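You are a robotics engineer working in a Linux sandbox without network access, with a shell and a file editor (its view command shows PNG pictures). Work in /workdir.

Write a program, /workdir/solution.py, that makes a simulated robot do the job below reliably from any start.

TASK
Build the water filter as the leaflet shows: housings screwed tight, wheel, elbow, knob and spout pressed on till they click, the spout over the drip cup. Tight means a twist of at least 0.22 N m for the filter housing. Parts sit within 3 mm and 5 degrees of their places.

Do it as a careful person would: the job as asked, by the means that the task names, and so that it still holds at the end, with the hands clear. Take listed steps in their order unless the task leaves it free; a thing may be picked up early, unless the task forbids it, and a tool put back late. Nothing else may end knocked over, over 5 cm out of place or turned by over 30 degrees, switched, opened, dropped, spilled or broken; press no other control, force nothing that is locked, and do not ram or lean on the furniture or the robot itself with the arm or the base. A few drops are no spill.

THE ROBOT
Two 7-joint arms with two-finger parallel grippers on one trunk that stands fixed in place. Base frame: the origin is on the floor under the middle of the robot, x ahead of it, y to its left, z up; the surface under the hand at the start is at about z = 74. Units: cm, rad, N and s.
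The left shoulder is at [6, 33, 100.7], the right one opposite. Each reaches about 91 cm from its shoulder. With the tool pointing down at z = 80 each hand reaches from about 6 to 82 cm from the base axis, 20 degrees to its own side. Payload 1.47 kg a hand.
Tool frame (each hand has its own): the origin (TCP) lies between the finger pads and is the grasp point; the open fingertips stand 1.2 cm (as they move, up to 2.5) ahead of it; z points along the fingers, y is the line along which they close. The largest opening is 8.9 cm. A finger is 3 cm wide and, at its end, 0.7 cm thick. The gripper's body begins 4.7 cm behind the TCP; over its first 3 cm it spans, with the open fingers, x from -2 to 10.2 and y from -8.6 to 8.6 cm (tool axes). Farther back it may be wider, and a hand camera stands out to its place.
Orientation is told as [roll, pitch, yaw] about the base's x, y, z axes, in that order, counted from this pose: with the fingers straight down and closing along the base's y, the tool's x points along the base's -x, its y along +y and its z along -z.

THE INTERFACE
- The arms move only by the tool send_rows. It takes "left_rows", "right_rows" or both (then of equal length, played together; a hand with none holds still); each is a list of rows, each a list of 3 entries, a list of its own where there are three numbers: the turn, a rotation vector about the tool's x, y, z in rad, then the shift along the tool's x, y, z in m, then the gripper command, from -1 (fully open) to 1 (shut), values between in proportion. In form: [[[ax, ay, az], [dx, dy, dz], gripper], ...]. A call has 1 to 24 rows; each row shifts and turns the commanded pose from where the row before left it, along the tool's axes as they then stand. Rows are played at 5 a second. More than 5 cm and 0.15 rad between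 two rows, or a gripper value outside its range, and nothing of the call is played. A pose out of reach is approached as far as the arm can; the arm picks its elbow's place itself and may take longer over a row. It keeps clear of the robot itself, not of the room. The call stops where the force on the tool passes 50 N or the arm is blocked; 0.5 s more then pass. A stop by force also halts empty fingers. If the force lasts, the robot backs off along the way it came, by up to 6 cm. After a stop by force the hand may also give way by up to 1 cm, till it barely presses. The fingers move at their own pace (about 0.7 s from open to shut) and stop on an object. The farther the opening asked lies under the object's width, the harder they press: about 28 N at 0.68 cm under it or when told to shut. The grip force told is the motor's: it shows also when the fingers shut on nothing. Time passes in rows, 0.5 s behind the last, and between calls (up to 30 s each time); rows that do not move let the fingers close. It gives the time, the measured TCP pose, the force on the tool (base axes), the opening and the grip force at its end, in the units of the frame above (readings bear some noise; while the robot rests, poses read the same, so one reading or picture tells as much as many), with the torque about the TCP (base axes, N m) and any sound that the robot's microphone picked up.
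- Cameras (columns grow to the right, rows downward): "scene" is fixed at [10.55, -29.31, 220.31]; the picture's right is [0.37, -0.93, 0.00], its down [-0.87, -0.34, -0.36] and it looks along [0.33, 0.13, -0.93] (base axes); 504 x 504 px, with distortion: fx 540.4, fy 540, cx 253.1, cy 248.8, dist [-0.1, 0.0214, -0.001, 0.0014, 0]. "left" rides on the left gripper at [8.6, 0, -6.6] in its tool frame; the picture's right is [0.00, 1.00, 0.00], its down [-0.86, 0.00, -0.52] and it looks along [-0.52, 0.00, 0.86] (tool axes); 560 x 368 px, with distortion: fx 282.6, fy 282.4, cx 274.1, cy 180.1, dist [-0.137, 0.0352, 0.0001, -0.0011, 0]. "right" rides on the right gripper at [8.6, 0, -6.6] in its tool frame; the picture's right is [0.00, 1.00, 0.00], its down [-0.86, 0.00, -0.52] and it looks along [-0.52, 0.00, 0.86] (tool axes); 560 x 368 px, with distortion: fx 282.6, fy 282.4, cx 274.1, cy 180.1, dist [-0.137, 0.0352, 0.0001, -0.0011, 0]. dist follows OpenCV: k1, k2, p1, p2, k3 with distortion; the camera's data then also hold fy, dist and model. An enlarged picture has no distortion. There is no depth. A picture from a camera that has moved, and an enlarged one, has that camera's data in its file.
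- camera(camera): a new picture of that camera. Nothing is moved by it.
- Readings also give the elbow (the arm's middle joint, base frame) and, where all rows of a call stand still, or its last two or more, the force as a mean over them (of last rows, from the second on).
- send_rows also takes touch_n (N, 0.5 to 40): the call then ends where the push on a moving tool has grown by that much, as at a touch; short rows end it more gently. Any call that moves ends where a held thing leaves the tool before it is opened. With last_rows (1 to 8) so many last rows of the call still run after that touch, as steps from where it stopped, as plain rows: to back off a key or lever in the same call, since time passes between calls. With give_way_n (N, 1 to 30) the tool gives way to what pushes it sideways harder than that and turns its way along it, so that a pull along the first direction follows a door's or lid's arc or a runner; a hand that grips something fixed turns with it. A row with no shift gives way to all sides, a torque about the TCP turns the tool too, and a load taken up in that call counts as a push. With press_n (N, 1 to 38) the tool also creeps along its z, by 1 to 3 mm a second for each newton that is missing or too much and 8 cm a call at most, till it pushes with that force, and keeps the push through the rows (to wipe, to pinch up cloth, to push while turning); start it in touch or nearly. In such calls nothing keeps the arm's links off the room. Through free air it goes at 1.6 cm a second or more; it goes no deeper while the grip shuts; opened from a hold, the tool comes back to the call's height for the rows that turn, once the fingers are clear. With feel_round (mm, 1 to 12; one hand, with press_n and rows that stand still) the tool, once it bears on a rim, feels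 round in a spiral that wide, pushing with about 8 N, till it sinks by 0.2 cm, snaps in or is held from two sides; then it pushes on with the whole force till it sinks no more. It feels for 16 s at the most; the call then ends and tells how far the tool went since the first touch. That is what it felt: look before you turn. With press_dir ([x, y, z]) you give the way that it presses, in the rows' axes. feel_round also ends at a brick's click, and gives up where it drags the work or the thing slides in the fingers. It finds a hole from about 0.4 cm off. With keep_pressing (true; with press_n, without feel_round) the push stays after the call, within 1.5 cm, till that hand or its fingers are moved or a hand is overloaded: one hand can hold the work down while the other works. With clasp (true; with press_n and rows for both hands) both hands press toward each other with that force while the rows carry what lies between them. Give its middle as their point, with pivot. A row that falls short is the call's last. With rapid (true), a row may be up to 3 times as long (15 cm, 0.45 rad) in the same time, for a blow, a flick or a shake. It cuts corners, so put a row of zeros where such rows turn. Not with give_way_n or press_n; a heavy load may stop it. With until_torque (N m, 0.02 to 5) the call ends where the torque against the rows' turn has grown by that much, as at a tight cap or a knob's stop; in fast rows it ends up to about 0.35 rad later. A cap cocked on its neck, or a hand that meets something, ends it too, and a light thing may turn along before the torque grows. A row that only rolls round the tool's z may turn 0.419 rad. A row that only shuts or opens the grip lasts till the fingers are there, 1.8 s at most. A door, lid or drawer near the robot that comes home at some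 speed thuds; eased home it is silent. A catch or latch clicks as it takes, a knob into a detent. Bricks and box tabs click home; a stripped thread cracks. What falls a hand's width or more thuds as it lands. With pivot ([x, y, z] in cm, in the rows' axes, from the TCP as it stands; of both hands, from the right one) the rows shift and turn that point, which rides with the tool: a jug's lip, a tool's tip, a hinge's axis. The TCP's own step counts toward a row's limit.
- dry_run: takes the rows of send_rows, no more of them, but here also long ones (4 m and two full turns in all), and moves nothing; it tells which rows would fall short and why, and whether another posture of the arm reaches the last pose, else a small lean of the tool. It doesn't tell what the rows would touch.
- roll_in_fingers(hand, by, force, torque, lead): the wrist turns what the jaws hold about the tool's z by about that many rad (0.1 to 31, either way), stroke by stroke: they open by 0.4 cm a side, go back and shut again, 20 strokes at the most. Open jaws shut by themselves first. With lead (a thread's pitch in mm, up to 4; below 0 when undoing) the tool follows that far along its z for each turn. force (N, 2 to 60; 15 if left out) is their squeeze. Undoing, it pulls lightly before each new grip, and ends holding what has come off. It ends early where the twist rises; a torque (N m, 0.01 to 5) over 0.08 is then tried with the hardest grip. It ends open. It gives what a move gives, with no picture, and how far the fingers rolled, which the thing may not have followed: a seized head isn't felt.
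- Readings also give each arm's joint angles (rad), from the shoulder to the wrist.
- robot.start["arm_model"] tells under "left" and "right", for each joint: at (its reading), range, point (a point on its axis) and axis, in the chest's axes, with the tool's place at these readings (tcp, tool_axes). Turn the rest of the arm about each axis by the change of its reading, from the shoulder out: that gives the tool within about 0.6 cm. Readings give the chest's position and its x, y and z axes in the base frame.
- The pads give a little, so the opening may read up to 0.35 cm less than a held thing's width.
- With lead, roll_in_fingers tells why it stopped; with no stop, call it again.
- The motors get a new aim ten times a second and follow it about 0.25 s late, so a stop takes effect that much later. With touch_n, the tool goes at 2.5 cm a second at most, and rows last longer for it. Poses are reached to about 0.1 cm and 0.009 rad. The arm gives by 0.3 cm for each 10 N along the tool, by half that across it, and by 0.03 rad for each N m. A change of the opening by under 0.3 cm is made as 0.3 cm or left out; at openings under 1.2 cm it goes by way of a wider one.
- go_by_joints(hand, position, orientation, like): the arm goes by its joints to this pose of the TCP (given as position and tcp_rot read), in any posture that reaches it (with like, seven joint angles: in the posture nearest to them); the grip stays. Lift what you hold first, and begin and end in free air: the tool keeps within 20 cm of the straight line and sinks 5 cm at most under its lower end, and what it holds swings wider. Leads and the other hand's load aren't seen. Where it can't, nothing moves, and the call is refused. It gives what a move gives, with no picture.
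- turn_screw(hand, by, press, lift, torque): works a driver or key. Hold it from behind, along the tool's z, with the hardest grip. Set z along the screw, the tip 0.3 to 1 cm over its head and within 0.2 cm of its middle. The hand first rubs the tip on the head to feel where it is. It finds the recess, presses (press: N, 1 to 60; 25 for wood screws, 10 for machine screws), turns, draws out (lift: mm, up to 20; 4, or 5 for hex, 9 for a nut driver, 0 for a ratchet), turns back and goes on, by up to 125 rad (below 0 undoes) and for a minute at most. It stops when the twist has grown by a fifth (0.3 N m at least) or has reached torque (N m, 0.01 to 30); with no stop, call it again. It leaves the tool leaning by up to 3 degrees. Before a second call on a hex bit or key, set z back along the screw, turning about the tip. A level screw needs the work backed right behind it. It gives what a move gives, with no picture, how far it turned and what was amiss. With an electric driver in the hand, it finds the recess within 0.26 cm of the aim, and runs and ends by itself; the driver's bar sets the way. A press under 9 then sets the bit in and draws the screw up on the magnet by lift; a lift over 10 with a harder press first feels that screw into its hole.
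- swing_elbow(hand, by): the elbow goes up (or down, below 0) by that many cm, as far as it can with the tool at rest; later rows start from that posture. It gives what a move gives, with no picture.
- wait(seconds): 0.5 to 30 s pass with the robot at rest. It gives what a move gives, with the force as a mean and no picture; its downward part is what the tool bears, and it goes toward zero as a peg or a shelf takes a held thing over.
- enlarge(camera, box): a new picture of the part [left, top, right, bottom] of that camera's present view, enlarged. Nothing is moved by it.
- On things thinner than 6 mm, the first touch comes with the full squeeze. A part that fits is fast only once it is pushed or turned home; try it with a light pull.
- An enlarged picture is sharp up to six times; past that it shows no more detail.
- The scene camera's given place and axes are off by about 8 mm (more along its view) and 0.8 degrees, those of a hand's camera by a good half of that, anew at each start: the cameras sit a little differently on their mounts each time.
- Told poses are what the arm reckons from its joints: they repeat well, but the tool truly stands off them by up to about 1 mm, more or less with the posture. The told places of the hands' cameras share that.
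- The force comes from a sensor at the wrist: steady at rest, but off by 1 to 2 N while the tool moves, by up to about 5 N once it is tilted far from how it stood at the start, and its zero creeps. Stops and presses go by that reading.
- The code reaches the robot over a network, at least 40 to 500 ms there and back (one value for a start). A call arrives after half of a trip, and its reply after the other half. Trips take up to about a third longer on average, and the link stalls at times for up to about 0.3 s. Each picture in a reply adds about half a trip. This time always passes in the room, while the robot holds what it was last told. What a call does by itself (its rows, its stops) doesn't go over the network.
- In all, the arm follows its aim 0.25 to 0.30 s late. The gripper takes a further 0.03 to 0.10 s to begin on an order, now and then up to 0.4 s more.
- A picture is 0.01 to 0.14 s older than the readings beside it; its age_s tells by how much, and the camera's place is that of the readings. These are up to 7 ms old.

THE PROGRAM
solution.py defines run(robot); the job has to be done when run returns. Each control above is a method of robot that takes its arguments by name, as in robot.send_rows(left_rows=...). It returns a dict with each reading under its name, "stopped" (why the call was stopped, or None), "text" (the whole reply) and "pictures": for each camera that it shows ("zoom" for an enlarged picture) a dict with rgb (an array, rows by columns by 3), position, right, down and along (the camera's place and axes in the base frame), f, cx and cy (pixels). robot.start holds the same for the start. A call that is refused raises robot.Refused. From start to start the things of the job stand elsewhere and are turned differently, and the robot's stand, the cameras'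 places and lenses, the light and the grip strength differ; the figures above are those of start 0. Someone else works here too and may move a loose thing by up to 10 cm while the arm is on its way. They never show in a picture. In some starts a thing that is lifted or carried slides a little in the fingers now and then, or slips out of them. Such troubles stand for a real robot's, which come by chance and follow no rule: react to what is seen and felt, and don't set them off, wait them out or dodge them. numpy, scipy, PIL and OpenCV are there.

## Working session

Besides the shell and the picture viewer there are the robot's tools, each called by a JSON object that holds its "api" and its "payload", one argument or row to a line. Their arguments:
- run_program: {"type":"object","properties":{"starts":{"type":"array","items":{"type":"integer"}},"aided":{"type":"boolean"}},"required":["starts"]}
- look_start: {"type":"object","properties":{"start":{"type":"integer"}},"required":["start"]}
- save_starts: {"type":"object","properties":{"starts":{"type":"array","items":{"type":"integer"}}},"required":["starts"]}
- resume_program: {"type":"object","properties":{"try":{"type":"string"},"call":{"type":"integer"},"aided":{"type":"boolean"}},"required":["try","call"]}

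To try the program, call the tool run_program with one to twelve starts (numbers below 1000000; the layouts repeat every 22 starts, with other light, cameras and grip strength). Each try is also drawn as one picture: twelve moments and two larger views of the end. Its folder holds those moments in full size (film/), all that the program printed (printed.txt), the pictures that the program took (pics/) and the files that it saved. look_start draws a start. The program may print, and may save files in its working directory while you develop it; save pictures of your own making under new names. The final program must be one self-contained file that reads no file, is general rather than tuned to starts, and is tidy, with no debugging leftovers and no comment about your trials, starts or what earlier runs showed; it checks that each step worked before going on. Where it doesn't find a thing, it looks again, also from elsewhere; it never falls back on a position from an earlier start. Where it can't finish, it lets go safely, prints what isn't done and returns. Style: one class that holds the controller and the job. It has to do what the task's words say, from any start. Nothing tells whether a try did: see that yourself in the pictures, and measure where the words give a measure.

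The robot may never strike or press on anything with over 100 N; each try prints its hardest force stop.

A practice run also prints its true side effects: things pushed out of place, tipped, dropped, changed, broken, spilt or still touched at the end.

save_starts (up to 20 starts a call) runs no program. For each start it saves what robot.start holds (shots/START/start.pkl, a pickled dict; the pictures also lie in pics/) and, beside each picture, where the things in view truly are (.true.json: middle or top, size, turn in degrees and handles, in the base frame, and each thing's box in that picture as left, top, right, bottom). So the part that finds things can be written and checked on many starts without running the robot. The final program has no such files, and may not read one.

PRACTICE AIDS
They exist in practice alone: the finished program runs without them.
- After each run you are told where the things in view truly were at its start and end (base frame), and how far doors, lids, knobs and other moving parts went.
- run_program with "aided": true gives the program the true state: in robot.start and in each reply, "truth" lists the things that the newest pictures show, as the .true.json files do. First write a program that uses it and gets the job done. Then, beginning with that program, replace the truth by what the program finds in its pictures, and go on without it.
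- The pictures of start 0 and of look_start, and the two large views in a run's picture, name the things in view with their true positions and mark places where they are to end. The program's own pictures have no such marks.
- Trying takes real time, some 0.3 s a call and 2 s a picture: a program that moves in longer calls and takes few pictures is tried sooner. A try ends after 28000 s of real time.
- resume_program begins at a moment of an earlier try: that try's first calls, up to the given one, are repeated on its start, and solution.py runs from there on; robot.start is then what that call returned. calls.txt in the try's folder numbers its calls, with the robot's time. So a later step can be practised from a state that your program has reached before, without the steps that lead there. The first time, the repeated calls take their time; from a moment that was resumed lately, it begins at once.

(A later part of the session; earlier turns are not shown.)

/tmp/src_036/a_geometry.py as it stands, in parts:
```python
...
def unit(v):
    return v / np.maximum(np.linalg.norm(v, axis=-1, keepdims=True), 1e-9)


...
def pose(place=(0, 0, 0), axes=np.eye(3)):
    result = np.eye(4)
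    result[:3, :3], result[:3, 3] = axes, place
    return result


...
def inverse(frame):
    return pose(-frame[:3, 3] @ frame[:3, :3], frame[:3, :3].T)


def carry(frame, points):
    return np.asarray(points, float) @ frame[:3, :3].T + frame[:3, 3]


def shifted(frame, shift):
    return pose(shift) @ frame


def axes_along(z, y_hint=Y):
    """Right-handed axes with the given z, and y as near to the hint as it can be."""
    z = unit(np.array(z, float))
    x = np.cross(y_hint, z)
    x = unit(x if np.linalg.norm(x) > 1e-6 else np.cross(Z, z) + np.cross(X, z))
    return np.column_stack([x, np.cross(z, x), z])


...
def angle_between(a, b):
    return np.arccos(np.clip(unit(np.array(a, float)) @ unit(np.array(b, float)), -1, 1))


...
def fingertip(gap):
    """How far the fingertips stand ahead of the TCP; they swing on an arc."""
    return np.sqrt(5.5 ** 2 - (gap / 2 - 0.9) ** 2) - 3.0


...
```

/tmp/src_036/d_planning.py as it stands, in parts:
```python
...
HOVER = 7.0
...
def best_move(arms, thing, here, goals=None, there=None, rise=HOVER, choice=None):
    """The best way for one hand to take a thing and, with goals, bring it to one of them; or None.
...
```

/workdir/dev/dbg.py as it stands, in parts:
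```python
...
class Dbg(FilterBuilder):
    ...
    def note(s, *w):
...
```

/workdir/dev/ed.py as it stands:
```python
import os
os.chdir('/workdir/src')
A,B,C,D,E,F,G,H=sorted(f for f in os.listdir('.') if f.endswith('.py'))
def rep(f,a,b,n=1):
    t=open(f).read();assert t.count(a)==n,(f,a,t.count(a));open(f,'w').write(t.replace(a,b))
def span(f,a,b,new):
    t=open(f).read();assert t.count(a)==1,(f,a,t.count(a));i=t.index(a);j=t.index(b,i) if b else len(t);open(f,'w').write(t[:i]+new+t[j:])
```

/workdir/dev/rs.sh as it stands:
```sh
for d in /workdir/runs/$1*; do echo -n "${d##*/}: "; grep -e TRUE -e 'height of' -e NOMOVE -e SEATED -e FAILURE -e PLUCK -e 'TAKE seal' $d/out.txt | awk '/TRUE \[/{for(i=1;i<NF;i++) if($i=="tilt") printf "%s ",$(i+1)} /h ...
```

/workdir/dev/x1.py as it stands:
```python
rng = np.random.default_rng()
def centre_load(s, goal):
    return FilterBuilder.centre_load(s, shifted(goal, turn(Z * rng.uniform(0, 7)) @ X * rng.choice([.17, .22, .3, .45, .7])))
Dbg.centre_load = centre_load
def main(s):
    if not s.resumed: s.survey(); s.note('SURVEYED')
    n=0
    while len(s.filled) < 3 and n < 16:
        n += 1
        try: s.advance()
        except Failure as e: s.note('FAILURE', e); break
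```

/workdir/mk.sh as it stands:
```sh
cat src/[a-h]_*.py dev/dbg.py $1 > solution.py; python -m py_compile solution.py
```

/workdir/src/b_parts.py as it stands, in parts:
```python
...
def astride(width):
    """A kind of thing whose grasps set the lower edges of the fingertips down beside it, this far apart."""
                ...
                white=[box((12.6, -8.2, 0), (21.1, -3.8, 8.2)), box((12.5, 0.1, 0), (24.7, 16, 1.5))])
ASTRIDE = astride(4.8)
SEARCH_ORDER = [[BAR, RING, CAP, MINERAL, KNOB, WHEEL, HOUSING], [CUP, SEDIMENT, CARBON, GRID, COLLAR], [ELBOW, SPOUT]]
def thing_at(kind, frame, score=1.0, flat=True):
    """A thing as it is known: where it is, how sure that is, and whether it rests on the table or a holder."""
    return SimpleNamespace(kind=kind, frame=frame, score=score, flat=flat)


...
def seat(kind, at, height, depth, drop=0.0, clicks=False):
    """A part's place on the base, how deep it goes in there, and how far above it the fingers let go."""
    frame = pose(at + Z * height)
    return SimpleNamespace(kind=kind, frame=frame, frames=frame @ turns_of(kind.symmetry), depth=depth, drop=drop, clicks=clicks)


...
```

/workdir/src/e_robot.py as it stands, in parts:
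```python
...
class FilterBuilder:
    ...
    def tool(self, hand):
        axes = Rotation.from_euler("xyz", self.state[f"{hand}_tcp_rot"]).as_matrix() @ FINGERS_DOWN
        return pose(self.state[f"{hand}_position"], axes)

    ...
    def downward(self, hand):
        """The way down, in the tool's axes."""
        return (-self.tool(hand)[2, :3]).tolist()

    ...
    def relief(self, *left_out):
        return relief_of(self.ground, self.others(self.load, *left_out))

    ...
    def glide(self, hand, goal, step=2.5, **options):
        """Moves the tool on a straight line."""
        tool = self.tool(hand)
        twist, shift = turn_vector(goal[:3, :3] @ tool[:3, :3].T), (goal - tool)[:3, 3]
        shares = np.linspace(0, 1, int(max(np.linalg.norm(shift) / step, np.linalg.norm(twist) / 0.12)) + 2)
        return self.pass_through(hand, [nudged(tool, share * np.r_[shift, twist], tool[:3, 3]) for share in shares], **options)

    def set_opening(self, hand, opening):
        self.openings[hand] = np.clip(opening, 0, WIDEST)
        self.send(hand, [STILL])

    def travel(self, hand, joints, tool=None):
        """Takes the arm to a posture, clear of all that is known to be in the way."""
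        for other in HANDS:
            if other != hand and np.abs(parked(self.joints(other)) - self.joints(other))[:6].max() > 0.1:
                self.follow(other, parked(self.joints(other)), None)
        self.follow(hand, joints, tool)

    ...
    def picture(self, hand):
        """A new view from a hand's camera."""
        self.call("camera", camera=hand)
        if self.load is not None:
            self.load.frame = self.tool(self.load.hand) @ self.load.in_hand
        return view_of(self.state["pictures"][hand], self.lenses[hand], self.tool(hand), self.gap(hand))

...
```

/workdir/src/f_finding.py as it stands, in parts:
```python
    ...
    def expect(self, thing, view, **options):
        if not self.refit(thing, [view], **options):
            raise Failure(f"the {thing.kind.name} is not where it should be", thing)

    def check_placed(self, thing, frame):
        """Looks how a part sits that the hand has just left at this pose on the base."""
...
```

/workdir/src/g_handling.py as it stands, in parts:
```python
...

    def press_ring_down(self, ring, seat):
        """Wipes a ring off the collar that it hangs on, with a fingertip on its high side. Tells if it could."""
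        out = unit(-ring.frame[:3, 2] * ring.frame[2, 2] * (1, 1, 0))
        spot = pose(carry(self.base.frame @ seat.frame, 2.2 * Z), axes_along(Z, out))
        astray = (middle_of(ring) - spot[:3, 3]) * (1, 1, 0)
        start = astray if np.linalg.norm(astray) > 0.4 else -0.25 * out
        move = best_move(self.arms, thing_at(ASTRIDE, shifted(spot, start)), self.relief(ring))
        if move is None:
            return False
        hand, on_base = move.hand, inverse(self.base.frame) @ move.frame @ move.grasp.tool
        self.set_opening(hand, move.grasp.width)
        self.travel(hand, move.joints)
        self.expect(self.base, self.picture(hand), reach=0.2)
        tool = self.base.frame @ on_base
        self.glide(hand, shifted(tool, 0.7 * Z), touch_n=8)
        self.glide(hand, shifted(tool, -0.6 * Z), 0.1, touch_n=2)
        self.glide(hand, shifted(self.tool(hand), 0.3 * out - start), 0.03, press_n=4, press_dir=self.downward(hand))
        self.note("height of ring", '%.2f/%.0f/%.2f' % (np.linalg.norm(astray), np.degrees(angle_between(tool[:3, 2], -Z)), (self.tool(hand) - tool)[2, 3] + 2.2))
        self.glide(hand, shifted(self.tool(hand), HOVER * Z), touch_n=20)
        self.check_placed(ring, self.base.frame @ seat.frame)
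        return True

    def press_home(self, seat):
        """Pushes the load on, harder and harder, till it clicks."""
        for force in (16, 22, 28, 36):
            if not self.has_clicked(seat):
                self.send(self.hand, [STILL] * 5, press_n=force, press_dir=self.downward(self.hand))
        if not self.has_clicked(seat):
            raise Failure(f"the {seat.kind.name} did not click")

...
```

```bash
cd /workdir; sh dev/rs.sh 042; for n in 44 46 48 50 52; do echo == $n; grep -e "PLACED" -e TRUE -e FAILURE -e "height of" -e "TAKE" -e SEATED runs/042_start$n/out.txt | cut -c1-130; done
```

```text
042_start44: T 18 (0.06/0/0.46) 0 | T 23 (0.32/15/0.49) 24 (0.39/0/0.63) 23 (0.34/15/0.47) 23 (0.46/15/0.50) 24 (0.46/15/0.29) 25 (0.53/15/0.86) F 
042_start46: T 22 (0.15/0/0.52) 0 | T 23 (0.17/0/1.43) 22 (0.30/0/0.72) 23 (0.33/0/0.68) 23 (0.34/0/0.66) 23 (0.33/0/0.67) 23 (0.25/0/2.00) 22 (0.12/0/0.52) 0 | T 25 (0.09/0/0.67) 24 (0.39/15/0.58) 24 (0.35/15/0.58) 24 
042_start48: T 0 | T 23 (0.35/0/0.62) 23 (0.29/0/0.65) 23 (0.21/0/1.89) 13 (0.04/0/0.44) 0 | T F 
042_start49: T 0 | T 0 | T 17 (0.09/0/0.52) 0 | 
042_start50: T F 
042_start52: T 23 (0.38/0/0.62) 23 (0.34/0/0.65) 23 (0.27/0/1.61) 23 (0.40/0/0.65) 23 (0.37/0/0.64) 23 (0.38/0/0.62) 22 (0.31/0/1.60) 12 (0.04/0/0.47) 0 | T 24 (0.47/0/0.68) 24 (0.45/0/0.66) 23 (0.40/0/0.71) 23 (0.37/0/0.66) 21 (0.25/0/0.50) 0 
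== 44
    TAKE sealing ring left cost 0.1 lean 0 w 0.98 [48.47 20.66 75.2 ]
    PLACED sealing ring [-10.81   0.61   3.63] tilt 16.2 yaw 28.7 0.92
    TRUE [-10.84   0.52   3.9 ] z [2.7 5.1] tilt 18 yaw 109.0
    height of ring 0.06/0/0.46
    PLACED sealing ring [-10.82   0.67   2.74] tilt 2.3 yaw 0.0 0.67
    TRUE [-10.83   0.72   3.  ] z [2.8 3.3] tilt 0 yaw 108.0
    SEATED sealing ring
    TAKE sealing ring right cost 0.1 lean 0 w 0.98 [49.14 13.18 75.2 ]
    PLACED sealing ring [-2.28  0.58  3.71] tilt 18.0 yaw 61.7 0.83
    TRUE [-2.12  0.51  4.1 ] z [2.5 5.7] tilt 23 yaw 98.0
    height of ring 0.32/15/0.49
    PLACED sealing ring [-2.2   0.57  3.46] tilt 16.2 yaw 118.4 0.76
    TRUE [-2.12  0.51  4.1 ] z [2.5 5.8] tilt 24 yaw 98.0
    height of ring 0.39/0/0.63
    PLACED sealing ring [-2.27  0.71  3.67] tilt 21.8 yaw 61.7 0.87
    TRUE [-2.21  0.61  4.1 ] z [2.8 5.5] tilt 23 yaw 99.0
    height of ring 0.34/15/0.47
    PLACED sealing ring [-2.16  0.51  3.76] tilt 22.8 yaw 61.8 0.8
    TRUE [-2.12  0.51  4.1 ] z [2.5 5.8] tilt 23 yaw 101.0
    height of ring 0.46/15/0.50
    PLACED sealing ring [-2.15  0.53  3.79] tilt 23.3 yaw 62.1 0.82
    TRUE [-2.02  0.5   4.1 ] z [2.5 5.8] tilt 24 yaw 101.0
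    height of ring 0.46/15/0.29
    PLACED sealing ring [-2.07  0.57  3.19] tilt 21.1 yaw 60.3 0.41
    TRUE [-1.62  0.47  4.2 ] z [2.5 5.9] tilt 25 yaw 102.0
    height of ring 0.53/15/0.86
    FAILURE the sealing ring is not where it should be
== 46
    TAKE sealing ring left cost 0.1 lean 0 w 0.98 [54.32 35.35 75.2 ]
    PLACED sealing ring [-10.82   0.7    3.62] tilt 16.7 yaw 120.6 0.91
    TRUE [-10.73   0.81   4.1 ] z [2.6 5.5] tilt 22 yaw 44.0
    height of ring 0.15/0/0.52
    PLACED sealing ring [-10.84   0.57   2.8 ] tilt 0.2 yaw -0.0 0.56
    TRUE [-10.9   0.4   3. ] z [2.8 3.3] tilt 0 yaw 46.0
    SEATED sealing ring
    TAKE sealing ring left cost 0.1 lean 0 w 0.98 [54.34 27.92 75.2 ]
    PLACED sealing ring [-2.44  0.7   3.5 ] tilt 12.9 yaw 76.4 0.81
    TRUE [-2.31  0.8   4.1 ] z [2.4 5.8] tilt 23 yaw 78.0
    height of ring 0.17/0/1.43
    PLACED sealing ring [-2.38  0.79  3.67] tilt 18.3 yaw 119.9 0.79
    TRUE [-2.31  0.8   4.1 ] z [2.4 5.8] tilt 22 yaw 78.0
    height of ring 0.30/0/0.72
    PLACED sealing ring [-2.33  0.76  3.72] tilt 20.6 yaw 119.1 0.92
    TRUE [-2.1   0.71  4.1 ] z [2.3 5.9] tilt 23 yaw 78.0
    height of ring 0.33/0/0.68
    PLACED sealing ring [-2.27  0.7   3.68] tilt 17.1 yaw 119.9 0.83
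    TRUE [-2.1   0.71  4.1 ] z [2.4 5.9] tilt 23 yaw 81.0
    height of ring 0.34/0/0.66
    PLACED sealing ring [-2.31  0.75  3.74] tilt 20.5 yaw 119.1 0.82
    TRUE [-2.1   0.71  4.1 ] z [2.4 5.9] tilt 23 yaw 80.0
    height of ring 0.33/0/0.67
    PLACED sealing ring [-2.37  0.7   3.76] tilt 20.5 yaw 118.2 0.79
    TRUE [-2.2   0.71  4.1 ] z [2.4 5.8] tilt 23 yaw 82.0
    height of ring 0.25/0/2.00
    PLACED sealing ring [-2.48  0.61  3.59] tilt 20.5 yaw 119.7 0.84
    TRUE [-2.3  0.6  4.1] z [2.5 5.7] tilt 22 yaw 80.0
    height of ring 0.12/0/0.52
    PLACED sealing ring [-2.61  0.59  2.86] tilt 6.5 yaw 119.5 0.53
    TRUE [-2.59  0.48  3.  ] z [2.8 3.3] tilt 0 yaw 79.0
    SEATED sealing ring
    TAKE sealing ring left cost 0.1 lean 0 w 0.98 [54.32 20.46 75.2 ]
    PLACED sealing ring [5.66 0.51 3.49] tilt 15.9 yaw 135.0 0.56
    TRUE [5.14 0.42 4.2 ] z [2.8 5.6] tilt 25 yaw 195.0
    height of ring 0.09/0/0.67
    PLACED sealing ring [5.49 0.4  3.51] tilt 17.4 yaw -0.8 0.73
    TRUE [5.36 0.13 4.2 ] z [2.4 5.9] tilt 24 yaw 189.0
    height of ring 0.39/15/0.58
    PLACED sealing ring [5.73 0.31 3.72] tilt 19.2 yaw -0.7 0.88
    TRUE [5.66 0.15 4.1 ] z [2.5 5.8] tilt 24 yaw 186.0
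    height of ring 0.35/15/0.58
    PLACED sealing ring [5.74 0.2  3.75] tilt 21.8 yaw -0.3 0.88
    TRUE [5.66 0.05 4.2 ] z [2.5 5.8] tilt 24 yaw 189.0
== 48
    TAKE sealing ring left cost 0.1 lean 0 w 0.98 [56.6  36.85 75.2 ]
    PLACED sealing ring [-10.84   0.63   2.78] tilt 3.0 yaw -0.0 0.6
    TRUE [-10.9    0.55   3.  ] z [2.8 3.3] tilt 0 yaw 69.0
    SEATED sealing ring
    TAKE sealing ring left cost 0.1 lean 0 w 0.98 [62.14 23.03 75.2 ]
    PLACED sealing ring [-2.28  0.4   3.22] tilt 12.0 yaw 75.9 0.55
    TRUE [-2.1   0.45  4.1 ] z [2.4 5.9] tilt 23 yaw 41.0
    height of ring 0.35/0/0.62
    PLACED sealing ring [-2.29  0.55  3.59] tilt 17.0 yaw 119.8 0.71
    TRUE [-2.2   0.55  4.1 ] z [2.4 5.8] tilt 23 yaw 35.0
    height of ring 0.29/0/0.65
    PLACED sealing ring [-2.41  0.68  3.7 ] tilt 20.3 yaw 118.9 0.62
    TRUE [-2.23  0.69  4.1 ] z [2.8 5.4] tilt 23 yaw 30.0
    height of ring 0.21/0/1.89
    PLACED sealing ring [-2.54  0.6   3.56] tilt 12.0 yaw 120.1 0.59
    TRUE [-2.53  0.59  3.8 ] z [2.9 4.7] tilt 13 yaw 30.0
    height of ring 0.04/0/0.44
    PLACED sealing ring [-2.59  0.61  2.91] tilt 8.5 yaw 60.6 0.42
    TRUE [-2.53  0.59  3.  ] z [2.8 3.3] tilt 0 yaw 30.0
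    SEATED sealing ring
    TAKE sealing ring left cost 0.5 lean 0 w 0.98 [59.38 29.95 75.2 ]
    FAILURE the left arm was stopped on its way
== 50
    TAKE sealing ring left cost 0.1 lean 0 w 0.98 [55.19 36.11 75.2 ]
    FAILURE the left arm was stopped on its way
== 52
    TAKE sealing ring left cost 0.1 lean 0 w 0.98 [50.99 37.87 75.2 ]
    PLACED sealing ring [-10.54   0.47   3.68] tilt 17.5 yaw 59.9 0.78
    TRUE [-10.47   0.47   4.1 ] z [2.7 5.5] tilt 23 yaw 58.0
    height of ring 0.38/0/0.62
    PLACED sealing ring [-10.63   0.44   3.74] tilt 23.0 yaw 61.1 0.9
    TRUE [-10.47   0.47   4.1 ] z [2.8 5.4] tilt 23 yaw 56.0
    height of ring 0.34/0/0.65
    PLACED sealing ring [-10.64   0.52   3.78] tilt 19.7 yaw 60.4 0.92
    TRUE [-10.47   0.57   4.1 ] z [2.6 5.6] tilt 23 yaw 57.0
    height of ring 0.27/0/1.61
    PLACED sealing ring [-10.53   0.49   3.86] tilt 23.2 yaw 61.1 0.92
    TRUE [-10.47   0.57   4.1 ] z [2.6 5.6] tilt 23 yaw 57.0
    height of ring 0.40/0/0.65
    PLACED sealing ring [-10.55   0.5    3.76] tilt 19.8 yaw 60.4 0.92
    TRUE [-10.47   0.57   4.1 ] z [2.6 5.7] tilt 23 yaw 57.0
    height of ring 0.37/0/0.64
    PLACED sealing ring [-10.56   0.46   3.79] tilt 20.0 yaw 59.8 0.91
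    TRUE [-10.37   0.57   4.1 ] z [2.7 5.6] tilt 23 yaw 58.0
    height of ring 0.38/0/0.62
    PLACED sealing ring [-10.61   0.51   3.83] tilt 22.6 yaw 60.0 0.9
    TRUE [-10.47   0.47   4.1 ] z [2.7 5.4] tilt 22 yaw 54.0
    height of ring 0.31/0/1.60
    PLACED sealing ring [-10.82   0.61   3.52] tilt 11.7 yaw 60.0 0.8
    TRUE [-10.68   0.66   3.8 ] z [2.9 4.6] tilt 12 yaw 55.0
    height of ring 0.04/0/0.47
    PLACED sealing ring [-10.81   0.68   2.79] tilt 7.2 yaw 0.0 0.56
    TRUE [-10.85   0.57   3.  ] z [2.8 3.3] tilt 0 yaw 54.0
    SEATED sealing ring
    TAKE sealing ring left cost 0.1 lean 0 w 0.98 [52.65 30.58 75.2 ]
    PLACED sealing ring [-2.77  0.29  3.8 ] tilt 23.1 yaw -45.5 0.92
    TRUE [-2.93  0.15  4.2 ] z [2.4 5.9] tilt 24 yaw 75.0
    height of ring 0.47/0/0.68
    PLACED sealing ring [-2.76  0.28  3.57] tilt 18.3 yaw -60.0 0.82
    TRUE [-2.93  0.25  4.1 ] z [2.4 5.9] tilt 24 yaw 77.0
    height of ring 0.45/0/0.66
    PLACED sealing ring [-2.8   0.43  3.89] tilt 23.4 yaw -60.0 0.91
    TRUE [-2.84  0.35  4.1 ] z [2.4 5.9] tilt 23 yaw 81.0
    height of ring 0.40/0/0.71
    PLACED sealing ring [-2.78  0.44  3.88] tilt 23.0 yaw -60.3 0.91
    TRUE [-2.84  0.45  4.1 ] z [2.4 5.8] tilt 23 yaw 83.0
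    height of ring 0.37/0/0.66
    PLACED sealing ring [-2.68  0.51  3.8 ] tilt 21.0 yaw -60.7 0.9
    TRUE [-2.74  0.46  4.  ] z [2.4 5.6] tilt 21 yaw 83.0
    height of ring 0.25/0/0.50
    PLACED sealing ring [-2.48  0.62  2.68] tilt 0.8 yaw -0.0 0.85
    TRUE [-2.45  0.67  3.  ] z [2.8 3.3] tilt 0 yaw 81.0
```

```bash
cd /workdir; grep -B3 -A1 "FAILURE" runs/042_start48/out.txt runs/042_start50/out.txt | cut -c1-260; sh dev/rs.sh 036; sh dev/rs.sh 035;  sh dev/rs.sh 041; sed -n '/^def fingertip/,/^def hand_shape/p' src/*.py
```

```text
runs/042_start48/out.txt-129 send l {'touch_n': 15} p [58.27 31.97 84.79] F [ 0.2 -0.1 -0.2] M [0.02 0.02 0.  ] g 1.01 23.0 
runs/042_start48/out.txt-    route left 100
runs/042_start48/out.txt-130 go_b l  p [66.12 20.33 85.61] F [ 1.2 -2.8 -1.5] M [ 0.3   0.17 -0.03] g 0.0 19.1 stopped (left hand): the held thing left the tool
runs/042_start48/out.txt:    FAILURE the left arm was stopped on its way
runs/042_start48/out.txt-    real 122 s, cpu 22 s, sim 270 s
--
runs/042_start50/out.txt-48 send l {'touch_n': 15} p [53.69 37.75 84.81] F [-0.2  0.  -0.4] M [ 0.   -0.02  0.  ] g 0.95 27.7 
runs/042_start50/out.txt-    route left 93
runs/042_start50/out.txt-49 go_b l  p [66.22 18.62 85.08] F [ 0.1 -1.6  0.2] M [0.19 0.09 0.  ] g 0.0 22.6 stopped (left hand): the held thing left the tool
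runs/042_start50/out.txt:    FAILURE the left arm was stopped on its way
runs/042_start50/out.txt-    real 56 s, cpu 17 s, sim 92 s
036_start45: T 0 | T 0 | T 0 | 0 0 0 0 0 0 0 0 0 0 0 0 0 0 
036_start47: T 0 | T 0 | T 0 | 0 F 0 0 0 0 0 0 0 0 0 0 0 0 0 
036_start51: T 0 | T 17 (-1.29]) 12 (-1.11]) 0 | T T F T 0 | 0 0 0 0 0 0 0 0 0 0 0 0 0 0 
036_start56: T 0 | T 0 | T F T 12 (-0.85]) 0 | 0 F 180 0 0 0 0 0 0 F F 0 0 0 F 0 0 0 
036_start57: T 0 | T 0 | T 0 | 0 0 0 0 0 0 0 0 0 0 0 0 0 0 0 
036_start58: T 0 | T 0 | T 0 | 0 F 0 0 0 0 0 0 0 0 0 0 0 0 0 
036_start59: T 12 (-1.26]) 14 (-1.16]) 12 K T F | T 0 | T 0 | 0 0 0 0 0 0 0 0 0 0 0 0 0 0 
036_start60: T 0 | T 14 (-1.04]) 0 | T 15 (-0.86]) 13 (-1.96]) 14 (-1.34]) F K T F (-1.84]) 24 K T F (-1.95]) 23 (-1.45]) 12 (-1.81]) 0 | 0 0 0 0 0 0 0 0 0 0 0 0 0 0 
035_start26: T 0 | T 0 | T 0 | 0 0 0 0 0 0 0 0 0 0 0 0 0 0 
035_start27: T 0 | T 0 | T 0 | 0 0 0 0 0 0 0 0 0 0 0 0 0 K 0 0 0 
035_start29: T 0 | T 0 | T T 0 | 0 0 0 0 0 0 0 0 0 0 0 F F F F 0 0 0 F F F F 
035_start30: T 0 | T 13 (-0.88]) 0 | T 11 (-0.91]) 0 | 0 0 0 0 0 0 0 0 0 0 0 0 F 0 0 0 
035_start31: T 14 (-1.17]) 0 | T 0 | T 0 | 0 0 0 0 0 0 0 0 0 0 0 0 0 0 0 
035_start32: T 0 | T 0 | T 0 | 0 0 0 0 0 0 0 0 0 0 0 F 0 0 0 F F F 
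035_start33: T F (-1.49]) 0 | T 0 | T 15 (-1.02]) 20 (-1.32]) 0 | 0 0 0 0 0 F 0 0 0 0 0 0 0 0 0 
035_start39: T 11 (-0.92]) 0 | T 0 | T T 0 | 0 0 0 0 0 0 F 0 0 F F F F F F F 
041_start63: T 21 (0/1.88/0.33) 0 | T 13 (0/1.64/0.34) 0 | T 0 | 
041_start74: T 20 (0/2.03/1.26) 0 | T 16 (0/2.11/0.59) 0 | T 0 | 
041_start77: T F 
def fingertip(gap):
    """How far the fingertips stand ahead of the TCP; they swing on an arc."""
    return np.sqrt(5.5 ** 2 - (gap / 2 - 0.9) ** 2) - 3.0


def fingers(gap):
    """The solids of both fingers and their links, in the tool's frame."""
    tip, pad = fingertip(gap), gap / 2
    return [solid for side in (np.eye(4), yawed((0, 0, 0), np.pi)) for solid in (
        box((-1.55, pad, tip - 1.2), (1.55, pad + 0.7, tip), side),
        box((-1.55, pad, tip - 4.3), (1.55, pad + 1.3, tip - 1.2), side),
        box((-1.3, pad, tip - 5.2), (1.3, pad + 2.0, tip - 4.0), side),
        box((-1.3, pad, tip - 6.4), (1.3, pad + 3.6, tip - 5.2), side),
        box((-0.8, pad, tip - 9.5), (0.8, 5.8 + 0.33 * gap, tip - 6.4), side))]


FINGER_OUTLINE = np.vstack([np.linspace(*ends, 16) for ends in (  # from the middle of the pad's end
    ((1.1, 0.015, -0.1), (-1.1, 0.015, -0.1)), ((-1.45, 0.02, -0.5), (-1.45, 0.02, -3.2)),
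    ((1.5, 0.74, -0.2), (1.5, 0.74, -1.3)), ((1.5, 0.3, -0.15), (1.5, 0.55, -0.15)))])
HAND_BODY = [box((-2.4, -5.3, -8), (2.4, 5.3, -4.7)), box((-3.6, -5.3, -15), (3.6, 5.3, -8)),
             box((-5.7, -2.2, -12.2), (-3, 2.2, -8.2)), box((7.3, -1.5, -10.3), (11.2, 1.5, -6.5)),
             box((3, -0.6, -13), (8, 0.6, -9)), tube(-19, -15, 5.4)]
BODY_POINTS = skin(shape_of(HAND_BODY), 1.3)
LINE_OF_SIGHT = np.linspace((8.6, 0, -6.6), (2, 0, 0.5), 12)


@cache
def hand_shape(gap):
```

```bash
cd /workdir/dev; cat > e71.py <<'E'
from ed import *
rep(B,'ASTRIDE = astride(4.8)','ASTRIDE = astride(6.5)')
span(G,'    def press_ring_down(self','    def press_home(','''    def press_ring_down(self, ring, seat):
        """Nudges the low side of a ring to the collar that it hangs on, and wipes the high side off it. Tells if it could."""
        out = unit(-ring.frame[:3, 2] * ring.frame[2, 2] * (1, 1, 0))
        spot = pose(carry(self.base.frame @ seat.frame, 0.3 * Z), axes_along(Z, out))
        move = best_move(self.arms, thing_at(ASTRIDE, spot), self.relief(ring))
        if move is None:
            return False
        hand, wide, on_base = move.hand, move.grasp.width, inverse(self.base.frame) @ move.frame @ move.grasp.tool
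        self.set_opening(hand, wide)
        self.travel(hand, move.joints)
        self.expect(self.base, self.picture(hand), reach=0.2)
        low = self.base.frame @ on_base
        high = shifted(low, 2.7 * Z - 0.25 * out) @ pose(Z * (fingertip(wide) - fingertip(4.8)))
        self.glide(hand, shifted(low, 2.7 * Z), touch_n=8)
        if not self.glide(hand, low, 0.4, touch_n=4):
            self.set_opening(hand, 5.5)
            self.set_opening(hand, wide)
        self.glide(hand, high, 1.0, touch_n=8)
        self.set_opening(hand, 4.8)
        self.glide(hand, shifted(high, -1.4 * Z), 0.1, touch_n=2)
        z0 = (self.tool(hand) - high)[2, 3] + 3
        self.glide(hand, shifted(self.tool(hand), 0.55 * out), 0.03, press_n=4, press_dir=self.downward(hand))
        self.note("height of ring", '%.0f/%.2f/%.2f' % (np.degrees(angle_between(low[:3, 2], -Z)), z0, (self.tool(hand) - high)[2, 3] + 3))
        self.glide(hand, shifted(self.tool(hand), HOVER * Z), touch_n=20)
        self.check_placed(ring, self.base.frame @ seat.frame)
        return True

''')
E
python e71.py; cd ..; sed -i 's/except Failure as e: s.note(.FAILURE., e); break/except Failure as e:\n            s.note("FAILURE", e); s.free_hand(); s.look_again(s.tool(s.hand)[:3, 3], e.suspect)/; s/n < 16/n < 12/' dev/x1.py; tail -8 dev/x1.py; sh mk.sh dev/x1.py
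```

```text
def main(s):
    if not s.resumed: s.survey(); s.note('SURVEYED')
    n=0
    while len(s.filled) < 3 and n < 12:
        n += 1
        try: s.advance()
        except Failure as e:
            s.note("FAILURE", e); s.free_hand(); s.look_again(s.tool(s.hand)[:3, 3], e.suspect)
```

{"api": "run_program", "payload": {
  "starts": [44,46,49,52],
  "aided": true
}}

```text
start 44: the program ran to its end; ended at 379 s after 202 calls; force stops 0; side effects: none; picture: runs/043_start44/film.png
truly, at the start (base frame, cm): water filter base middle [62.9, -14.2, 76.4], turned -86.0 degrees; sealing ring middle [47.8, 28.2, 75.4], turned 95.0 degrees; sediment cartridge middle [92.6, 25.4, 77.5], turned 107.0 degrees; cartridge cap middle [86.9, -40.4, 75.1], turned -107.0 degrees; sealing ring middle [48.5, 20.7, 75.4], turned 95.0 degrees; carbon cartridge middle [46.1, -0.8, 77.5], turned 16.0 degrees; cartridge cap middle [48.0, -47.4, 75.1], turned -41.0 degrees; sealing ring middle [49.1, 13.3, 75.4], turned 95.0 degrees; mineral cartridge middle [70.4, 26.5, 77.5], turned 25.0 degrees; cartridge cap middle [56.3, -50.3, 75.1], turned -76.0 degrees; top bar middle [75.4, -13.5, 75.4], turned -90.0 degrees; spout collar middle [47.6, -25.9, 75.0], turned -167.0 degrees; drip cup middle [40.2, -13.4, 75.1], turned 115.0 degrees; drip grid middle [86.0, -51.9, 75.3], turned 15.0 degrees; filter housing middle [65.8, 19.6, 76.7], turned 3.0 degrees; filter housing middle [70.3, 10.4, 76.7], turned 9.0 degrees
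truly, at the end (base frame, cm): water filter base middle [62.9, -14.2, 76.4], turned -86.0 degrees; sealing ring middle [67.5, -19.6, 77.0], turned -28.0 degrees; sediment cartridge middle [92.6, 25.4, 77.5], turned 107.0 degrees; cartridge cap middle [86.9, -40.4, 75.1], turned -107.0 degrees; sealing ring middle [66.3, -3.2, 77.0], turned 19.0 degrees; carbon cartridge middle [46.1, -0.8, 77.5], turned 16.0 degrees; cartridge cap middle [48.0, -47.4, 75.1], turned -41.0 degrees; sealing ring middle [66.9, -11.4, 77.0], turned 11.0 degrees; mineral cartridge middle [70.4, 26.5, 77.5], turned 25.0 degrees; cartridge cap middle [56.3, -50.3, 75.1], turned -76.0 degrees; top bar middle [75.4, -13.5, 75.4], turned -90.0 degrees; spout collar middle [47.6, -25.9, 75.0], turned -167.0 degrees; drip cup middle [40.2, -13.4, 75.1], turned 115.0 degrees; drip grid middle [86.0, -51.9, 75.3], turned 15.0 degrees; filter housing middle [65.8, 19.6, 76.7], turned 3.0 degrees; filter housing middle [70.3, 10.4, 76.7], turned 9.0 degrees

start 46: the program ran to its end; ended at 349 s after 178 calls; force stops 0; side effects: none; picture: runs/043_start46/film.png
truly, at the start (base frame, cm): water filter base middle [62.2, -2.8, 76.4], turned -94.0 degrees; sealing ring middle [54.4, 35.5, 75.4], turned 90.0 degrees; sediment cartridge middle [34.9, 24.6, 77.5], turned -12.0 degrees; cartridge cap middle [62.9, -27.4, 75.1], turned -177.0 degrees; sealing ring middle [54.4, 28.0, 75.4], turned 90.0 degrees; carbon cartridge middle [48.5, 10.9, 77.5], turned 78.0 degrees; cartridge cap middle [62.8, -33.3, 75.1], turned 180.0 degrees; sealing ring middle [54.4, 20.5, 75.4], turned 90.0 degrees; mineral cartridge middle [43.9, 36.6, 77.5], turned -96.0 degrees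; cartridge cap middle [62.5, -44.4, 75.1], turned -147.0 degrees; top bar middle [75.7, -7.0, 75.4], turned -86.0 degrees; spout collar middle [48.0, -5.6, 75.0], turned 178.0 degrees; drip cup middle [56.0, -35.4, 75.1], turned 94.0 degrees; drip grid middle [41.2, -41.4, 75.3], turned 150.0 degrees; filter housing middle [85.2, 24.1, 76.7], turned 6.0 degrees; filter housing middle [86.6, 37.0, 76.7], turned 155.0 degrees
truly, at the end (base frame, cm): water filter base middle [62.2, -2.8, 76.4], turned -94.0 degrees; sealing ring middle [67.1, 7.6, 77.0], turned -49.0 degrees; sediment cartridge middle [34.9, 24.6, 77.5], turned -12.0 degrees; cartridge cap middle [62.9, -27.4, 75.1], turned -177.0 degrees; sealing ring middle [66.5, -0.6, 77.0], turned -19.0 degrees; carbon cartridge middle [48.5, 10.9, 77.5], turned 78.0 degrees; cartridge cap middle [62.8, -33.3, 75.1], turned 180.0 degrees; sealing ring middle [66.0, -8.9, 77.0], turned 102.0 degrees; mineral cartridge middle [43.9, 36.6, 77.5], turned -96.0 degrees; cartridge cap middle [62.5, -44.4, 75.1], turned -147.0 degrees; top bar middle [75.7, -7.0, 75.4], turned -86.0 degrees; spout collar middle [48.0, -5.6, 75.0], turned 178.0 degrees; drip cup middle [56.0, -35.4, 75.1], turned 94.0 degrees; drip grid middle [41.2, -41.4, 75.3], turned 150.0 degrees; filter housing middle [85.2, 24.1, 76.7], turned 6.0 degrees; filter housing middle [86.6, 37.0, 76.7], turned 155.0 degrees

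start 49: the program ran to its end; ended at 592 s after 258 calls; force stops 0; side effects: none; picture: runs/043_start49/film.png
truly, at the start (base frame, cm): water filter base middle [48.1, 0.7, 76.4], turned 176.0 degrees; sealing ring middle [55.5, 31.5, 75.4], turned 90.0 degrees; sediment cartridge middle [41.5, 26.2, 77.5], turned -103.0 degrees; cartridge cap middle [47.4, -17.8, 75.1], turned -156.0 degrees; sealing ring middle [55.5, 24.0, 75.4], turned 90.0 degrees; carbon cartridge middle [46.8, 17.0, 77.5], turned 91.0 degrees; cartridge cap middle [52.0, -32.7, 75.1], turned -168.0 degrees; sealing ring middle [55.5, 16.5, 75.4], turned 90.0 degrees; mineral cartridge middle [62.9, 21.1, 77.5], turned 116.0 degrees; cartridge cap middle [64.0, -21.5, 75.1], turned 43.0 degrees; top bar middle [73.4, -5.8, 75.4], turned -92.0 degrees; spout collar middle [35.4, -34.8, 75.0], turned 66.0 degrees; drip cup middle [85.1, -33.4, 75.1], turned -178.0 degrees; drip grid middle [63.0, -37.2, 75.3], turned -55.0 degrees; filter housing middle [66.7, 33.7, 76.7], turned -96.0 degrees; filter housing middle [89.0, 29.1, 76.7], turned -88.0 degrees
truly, at the end (base frame, cm): water filter base middle [48.1, 0.7, 76.4], turned 177.0 degrees; sealing ring middle [58.6, -4.1, 77.0], turned -148.0 degrees; sediment cartridge middle [41.5, 26.2, 77.5], turned -103.0 degrees; cartridge cap middle [47.4, -17.8, 75.1], turned -156.0 degrees; sealing ring middle [50.0, -3.6, 78.1], turned -126.0 degrees; carbon cartridge middle [46.8, 17.0, 77.5], turned 91.0 degrees; cartridge cap middle [52.0, -32.7, 75.1], turned -168.0 degrees; sealing ring middle [55.5, 16.5, 75.4], turned 90.0 degrees; mineral cartridge middle [62.9, 21.1, 77.5], turned 116.0 degrees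; cartridge cap middle [64.0, -21.5, 75.1], turned 43.0 degrees; top bar middle [73.4, -5.8, 75.4], turned -92.0 degrees; spout collar middle [35.4, -34.8, 75.0], turned 66.0 degrees; drip cup middle [85.1, -33.4, 75.1], turned -178.0 degrees; drip grid middle [63.0, -37.2, 75.3], turned -55.0 degrees; filter housing middle [66.7, 33.7, 76.7], turned -96.0 degrees; filter housing middle [89.0, 29.1, 76.7], turned -88.0 degrees

start 52: the program ran to its end; ended at 340 s after 201 calls; force stops 0; side effects: none; picture: runs/043_start52/film.png
truly, at the start (base frame, cm): water filter base middle [51.7, 0.5, 76.4], turned -1.0 degrees; sealing ring middle [51.0, 37.9, 75.4], turned 102.0 degrees; sediment cartridge middle [87.4, 35.4, 77.5], turned -33.0 degrees; cartridge cap middle [56.6, -38.4, 75.1], turned 8.0 degrees; sealing ring middle [52.7, 30.5, 75.4], turned 102.0 degrees; carbon cartridge middle [64.1, 20.7, 77.5], turned -116.0 degrees; cartridge cap middle [83.1, -33.7, 75.1], turned 87.0 degrees; sealing ring middle [54.3, 23.2, 75.4], turned 102.0 degrees; mineral cartridge middle [61.6, 14.6, 77.5], turned -112.0 degrees; cartridge cap middle [38.3, -41.9, 75.1], turned -94.0 degrees; top bar middle [73.4, -1.3, 75.4], turned -91.0 degrees; spout collar middle [58.6, -15.3, 75.0], turned 12.0 degrees; drip cup middle [91.2, -31.6, 75.1], turned 79.0 degrees; drip grid middle [46.6, -20.8, 75.3], turned -127.0 degrees; filter housing middle [39.4, 24.9, 76.7], turned 141.0 degrees; filter housing middle [63.1, 35.0, 76.7], turned -111.0 degrees
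truly, at the end (base frame, cm): water filter base middle [51.7, 0.5, 76.4], turned -1.0 degrees; sealing ring middle [57.6, 4.5, 77.0], turned 77.0 degrees; sediment cartridge middle [87.4, 35.4, 77.5], turned -33.0 degrees; cartridge cap middle [56.6, -38.4, 75.1], turned 8.0 degrees; sealing ring middle [49.3, 4.6, 77.0], turned 24.0 degrees; carbon cartridge middle [64.1, 20.7, 77.5], turned -116.0 degrees; sealing ring middle [41.0, 4.9, 77.0], turned 29.0 degrees; mineral cartridge middle [61.6, 14.6, 77.5], turned -112.0 degrees; cartridge cap middle [38.3, -41.9, 75.1], turned -94.0 degrees; top bar middle [73.4, -1.3, 75.4], turned -91.0 degrees; spout collar middle [58.6, -15.3, 75.0], turned 12.0 degrees; drip cup middle [91.2, -31.6, 75.1], turned 79.0 degrees; drip grid middle [46.6, -20.8, 75.3], turned -127.0 degrees; filter housing middle [39.4, 24.9, 76.7], turned 141.0 degrees; filter housing middle [63.1, 35.0, 76.7], turned -111.0 degrees; filter housing middle [76.2, 26.0, 76.7], turned -88.0 degrees
```

```bash
cd /workdir; sh dev/rs.sh 043
```

```text
043_start44: T 18 (0/1.66/0.43) 0 | T 21 (15/2.29/0.83) 20 (15/2.09/0.42) 0 | T T 20 (0/2.17/0.49) 0 | 
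043_start46: T 24 (0/1.47/0.49) 0 | T 21 (0/2.24/0.53) 0 | T 23 (15/1.98/1.20) 11 (15/1.56/0.48) 0 | 
043_start49: T 24 K T F K T F K T F (15/1.55/0.07) F (15/1.67/0.25) F (0/1.71/0.77) F (0/1.59/0.80) 24 (0/1.65/0.68) 24 (0/1.97/0.50) 0 | T 23 
043_start52: T 24 (0/2.08/1.77) 0 | T 24 (0/1.59/0.50) 0 | T 24 F (0/1.53/0.69) 23 (0/1.91/0.46) 0 | 
```

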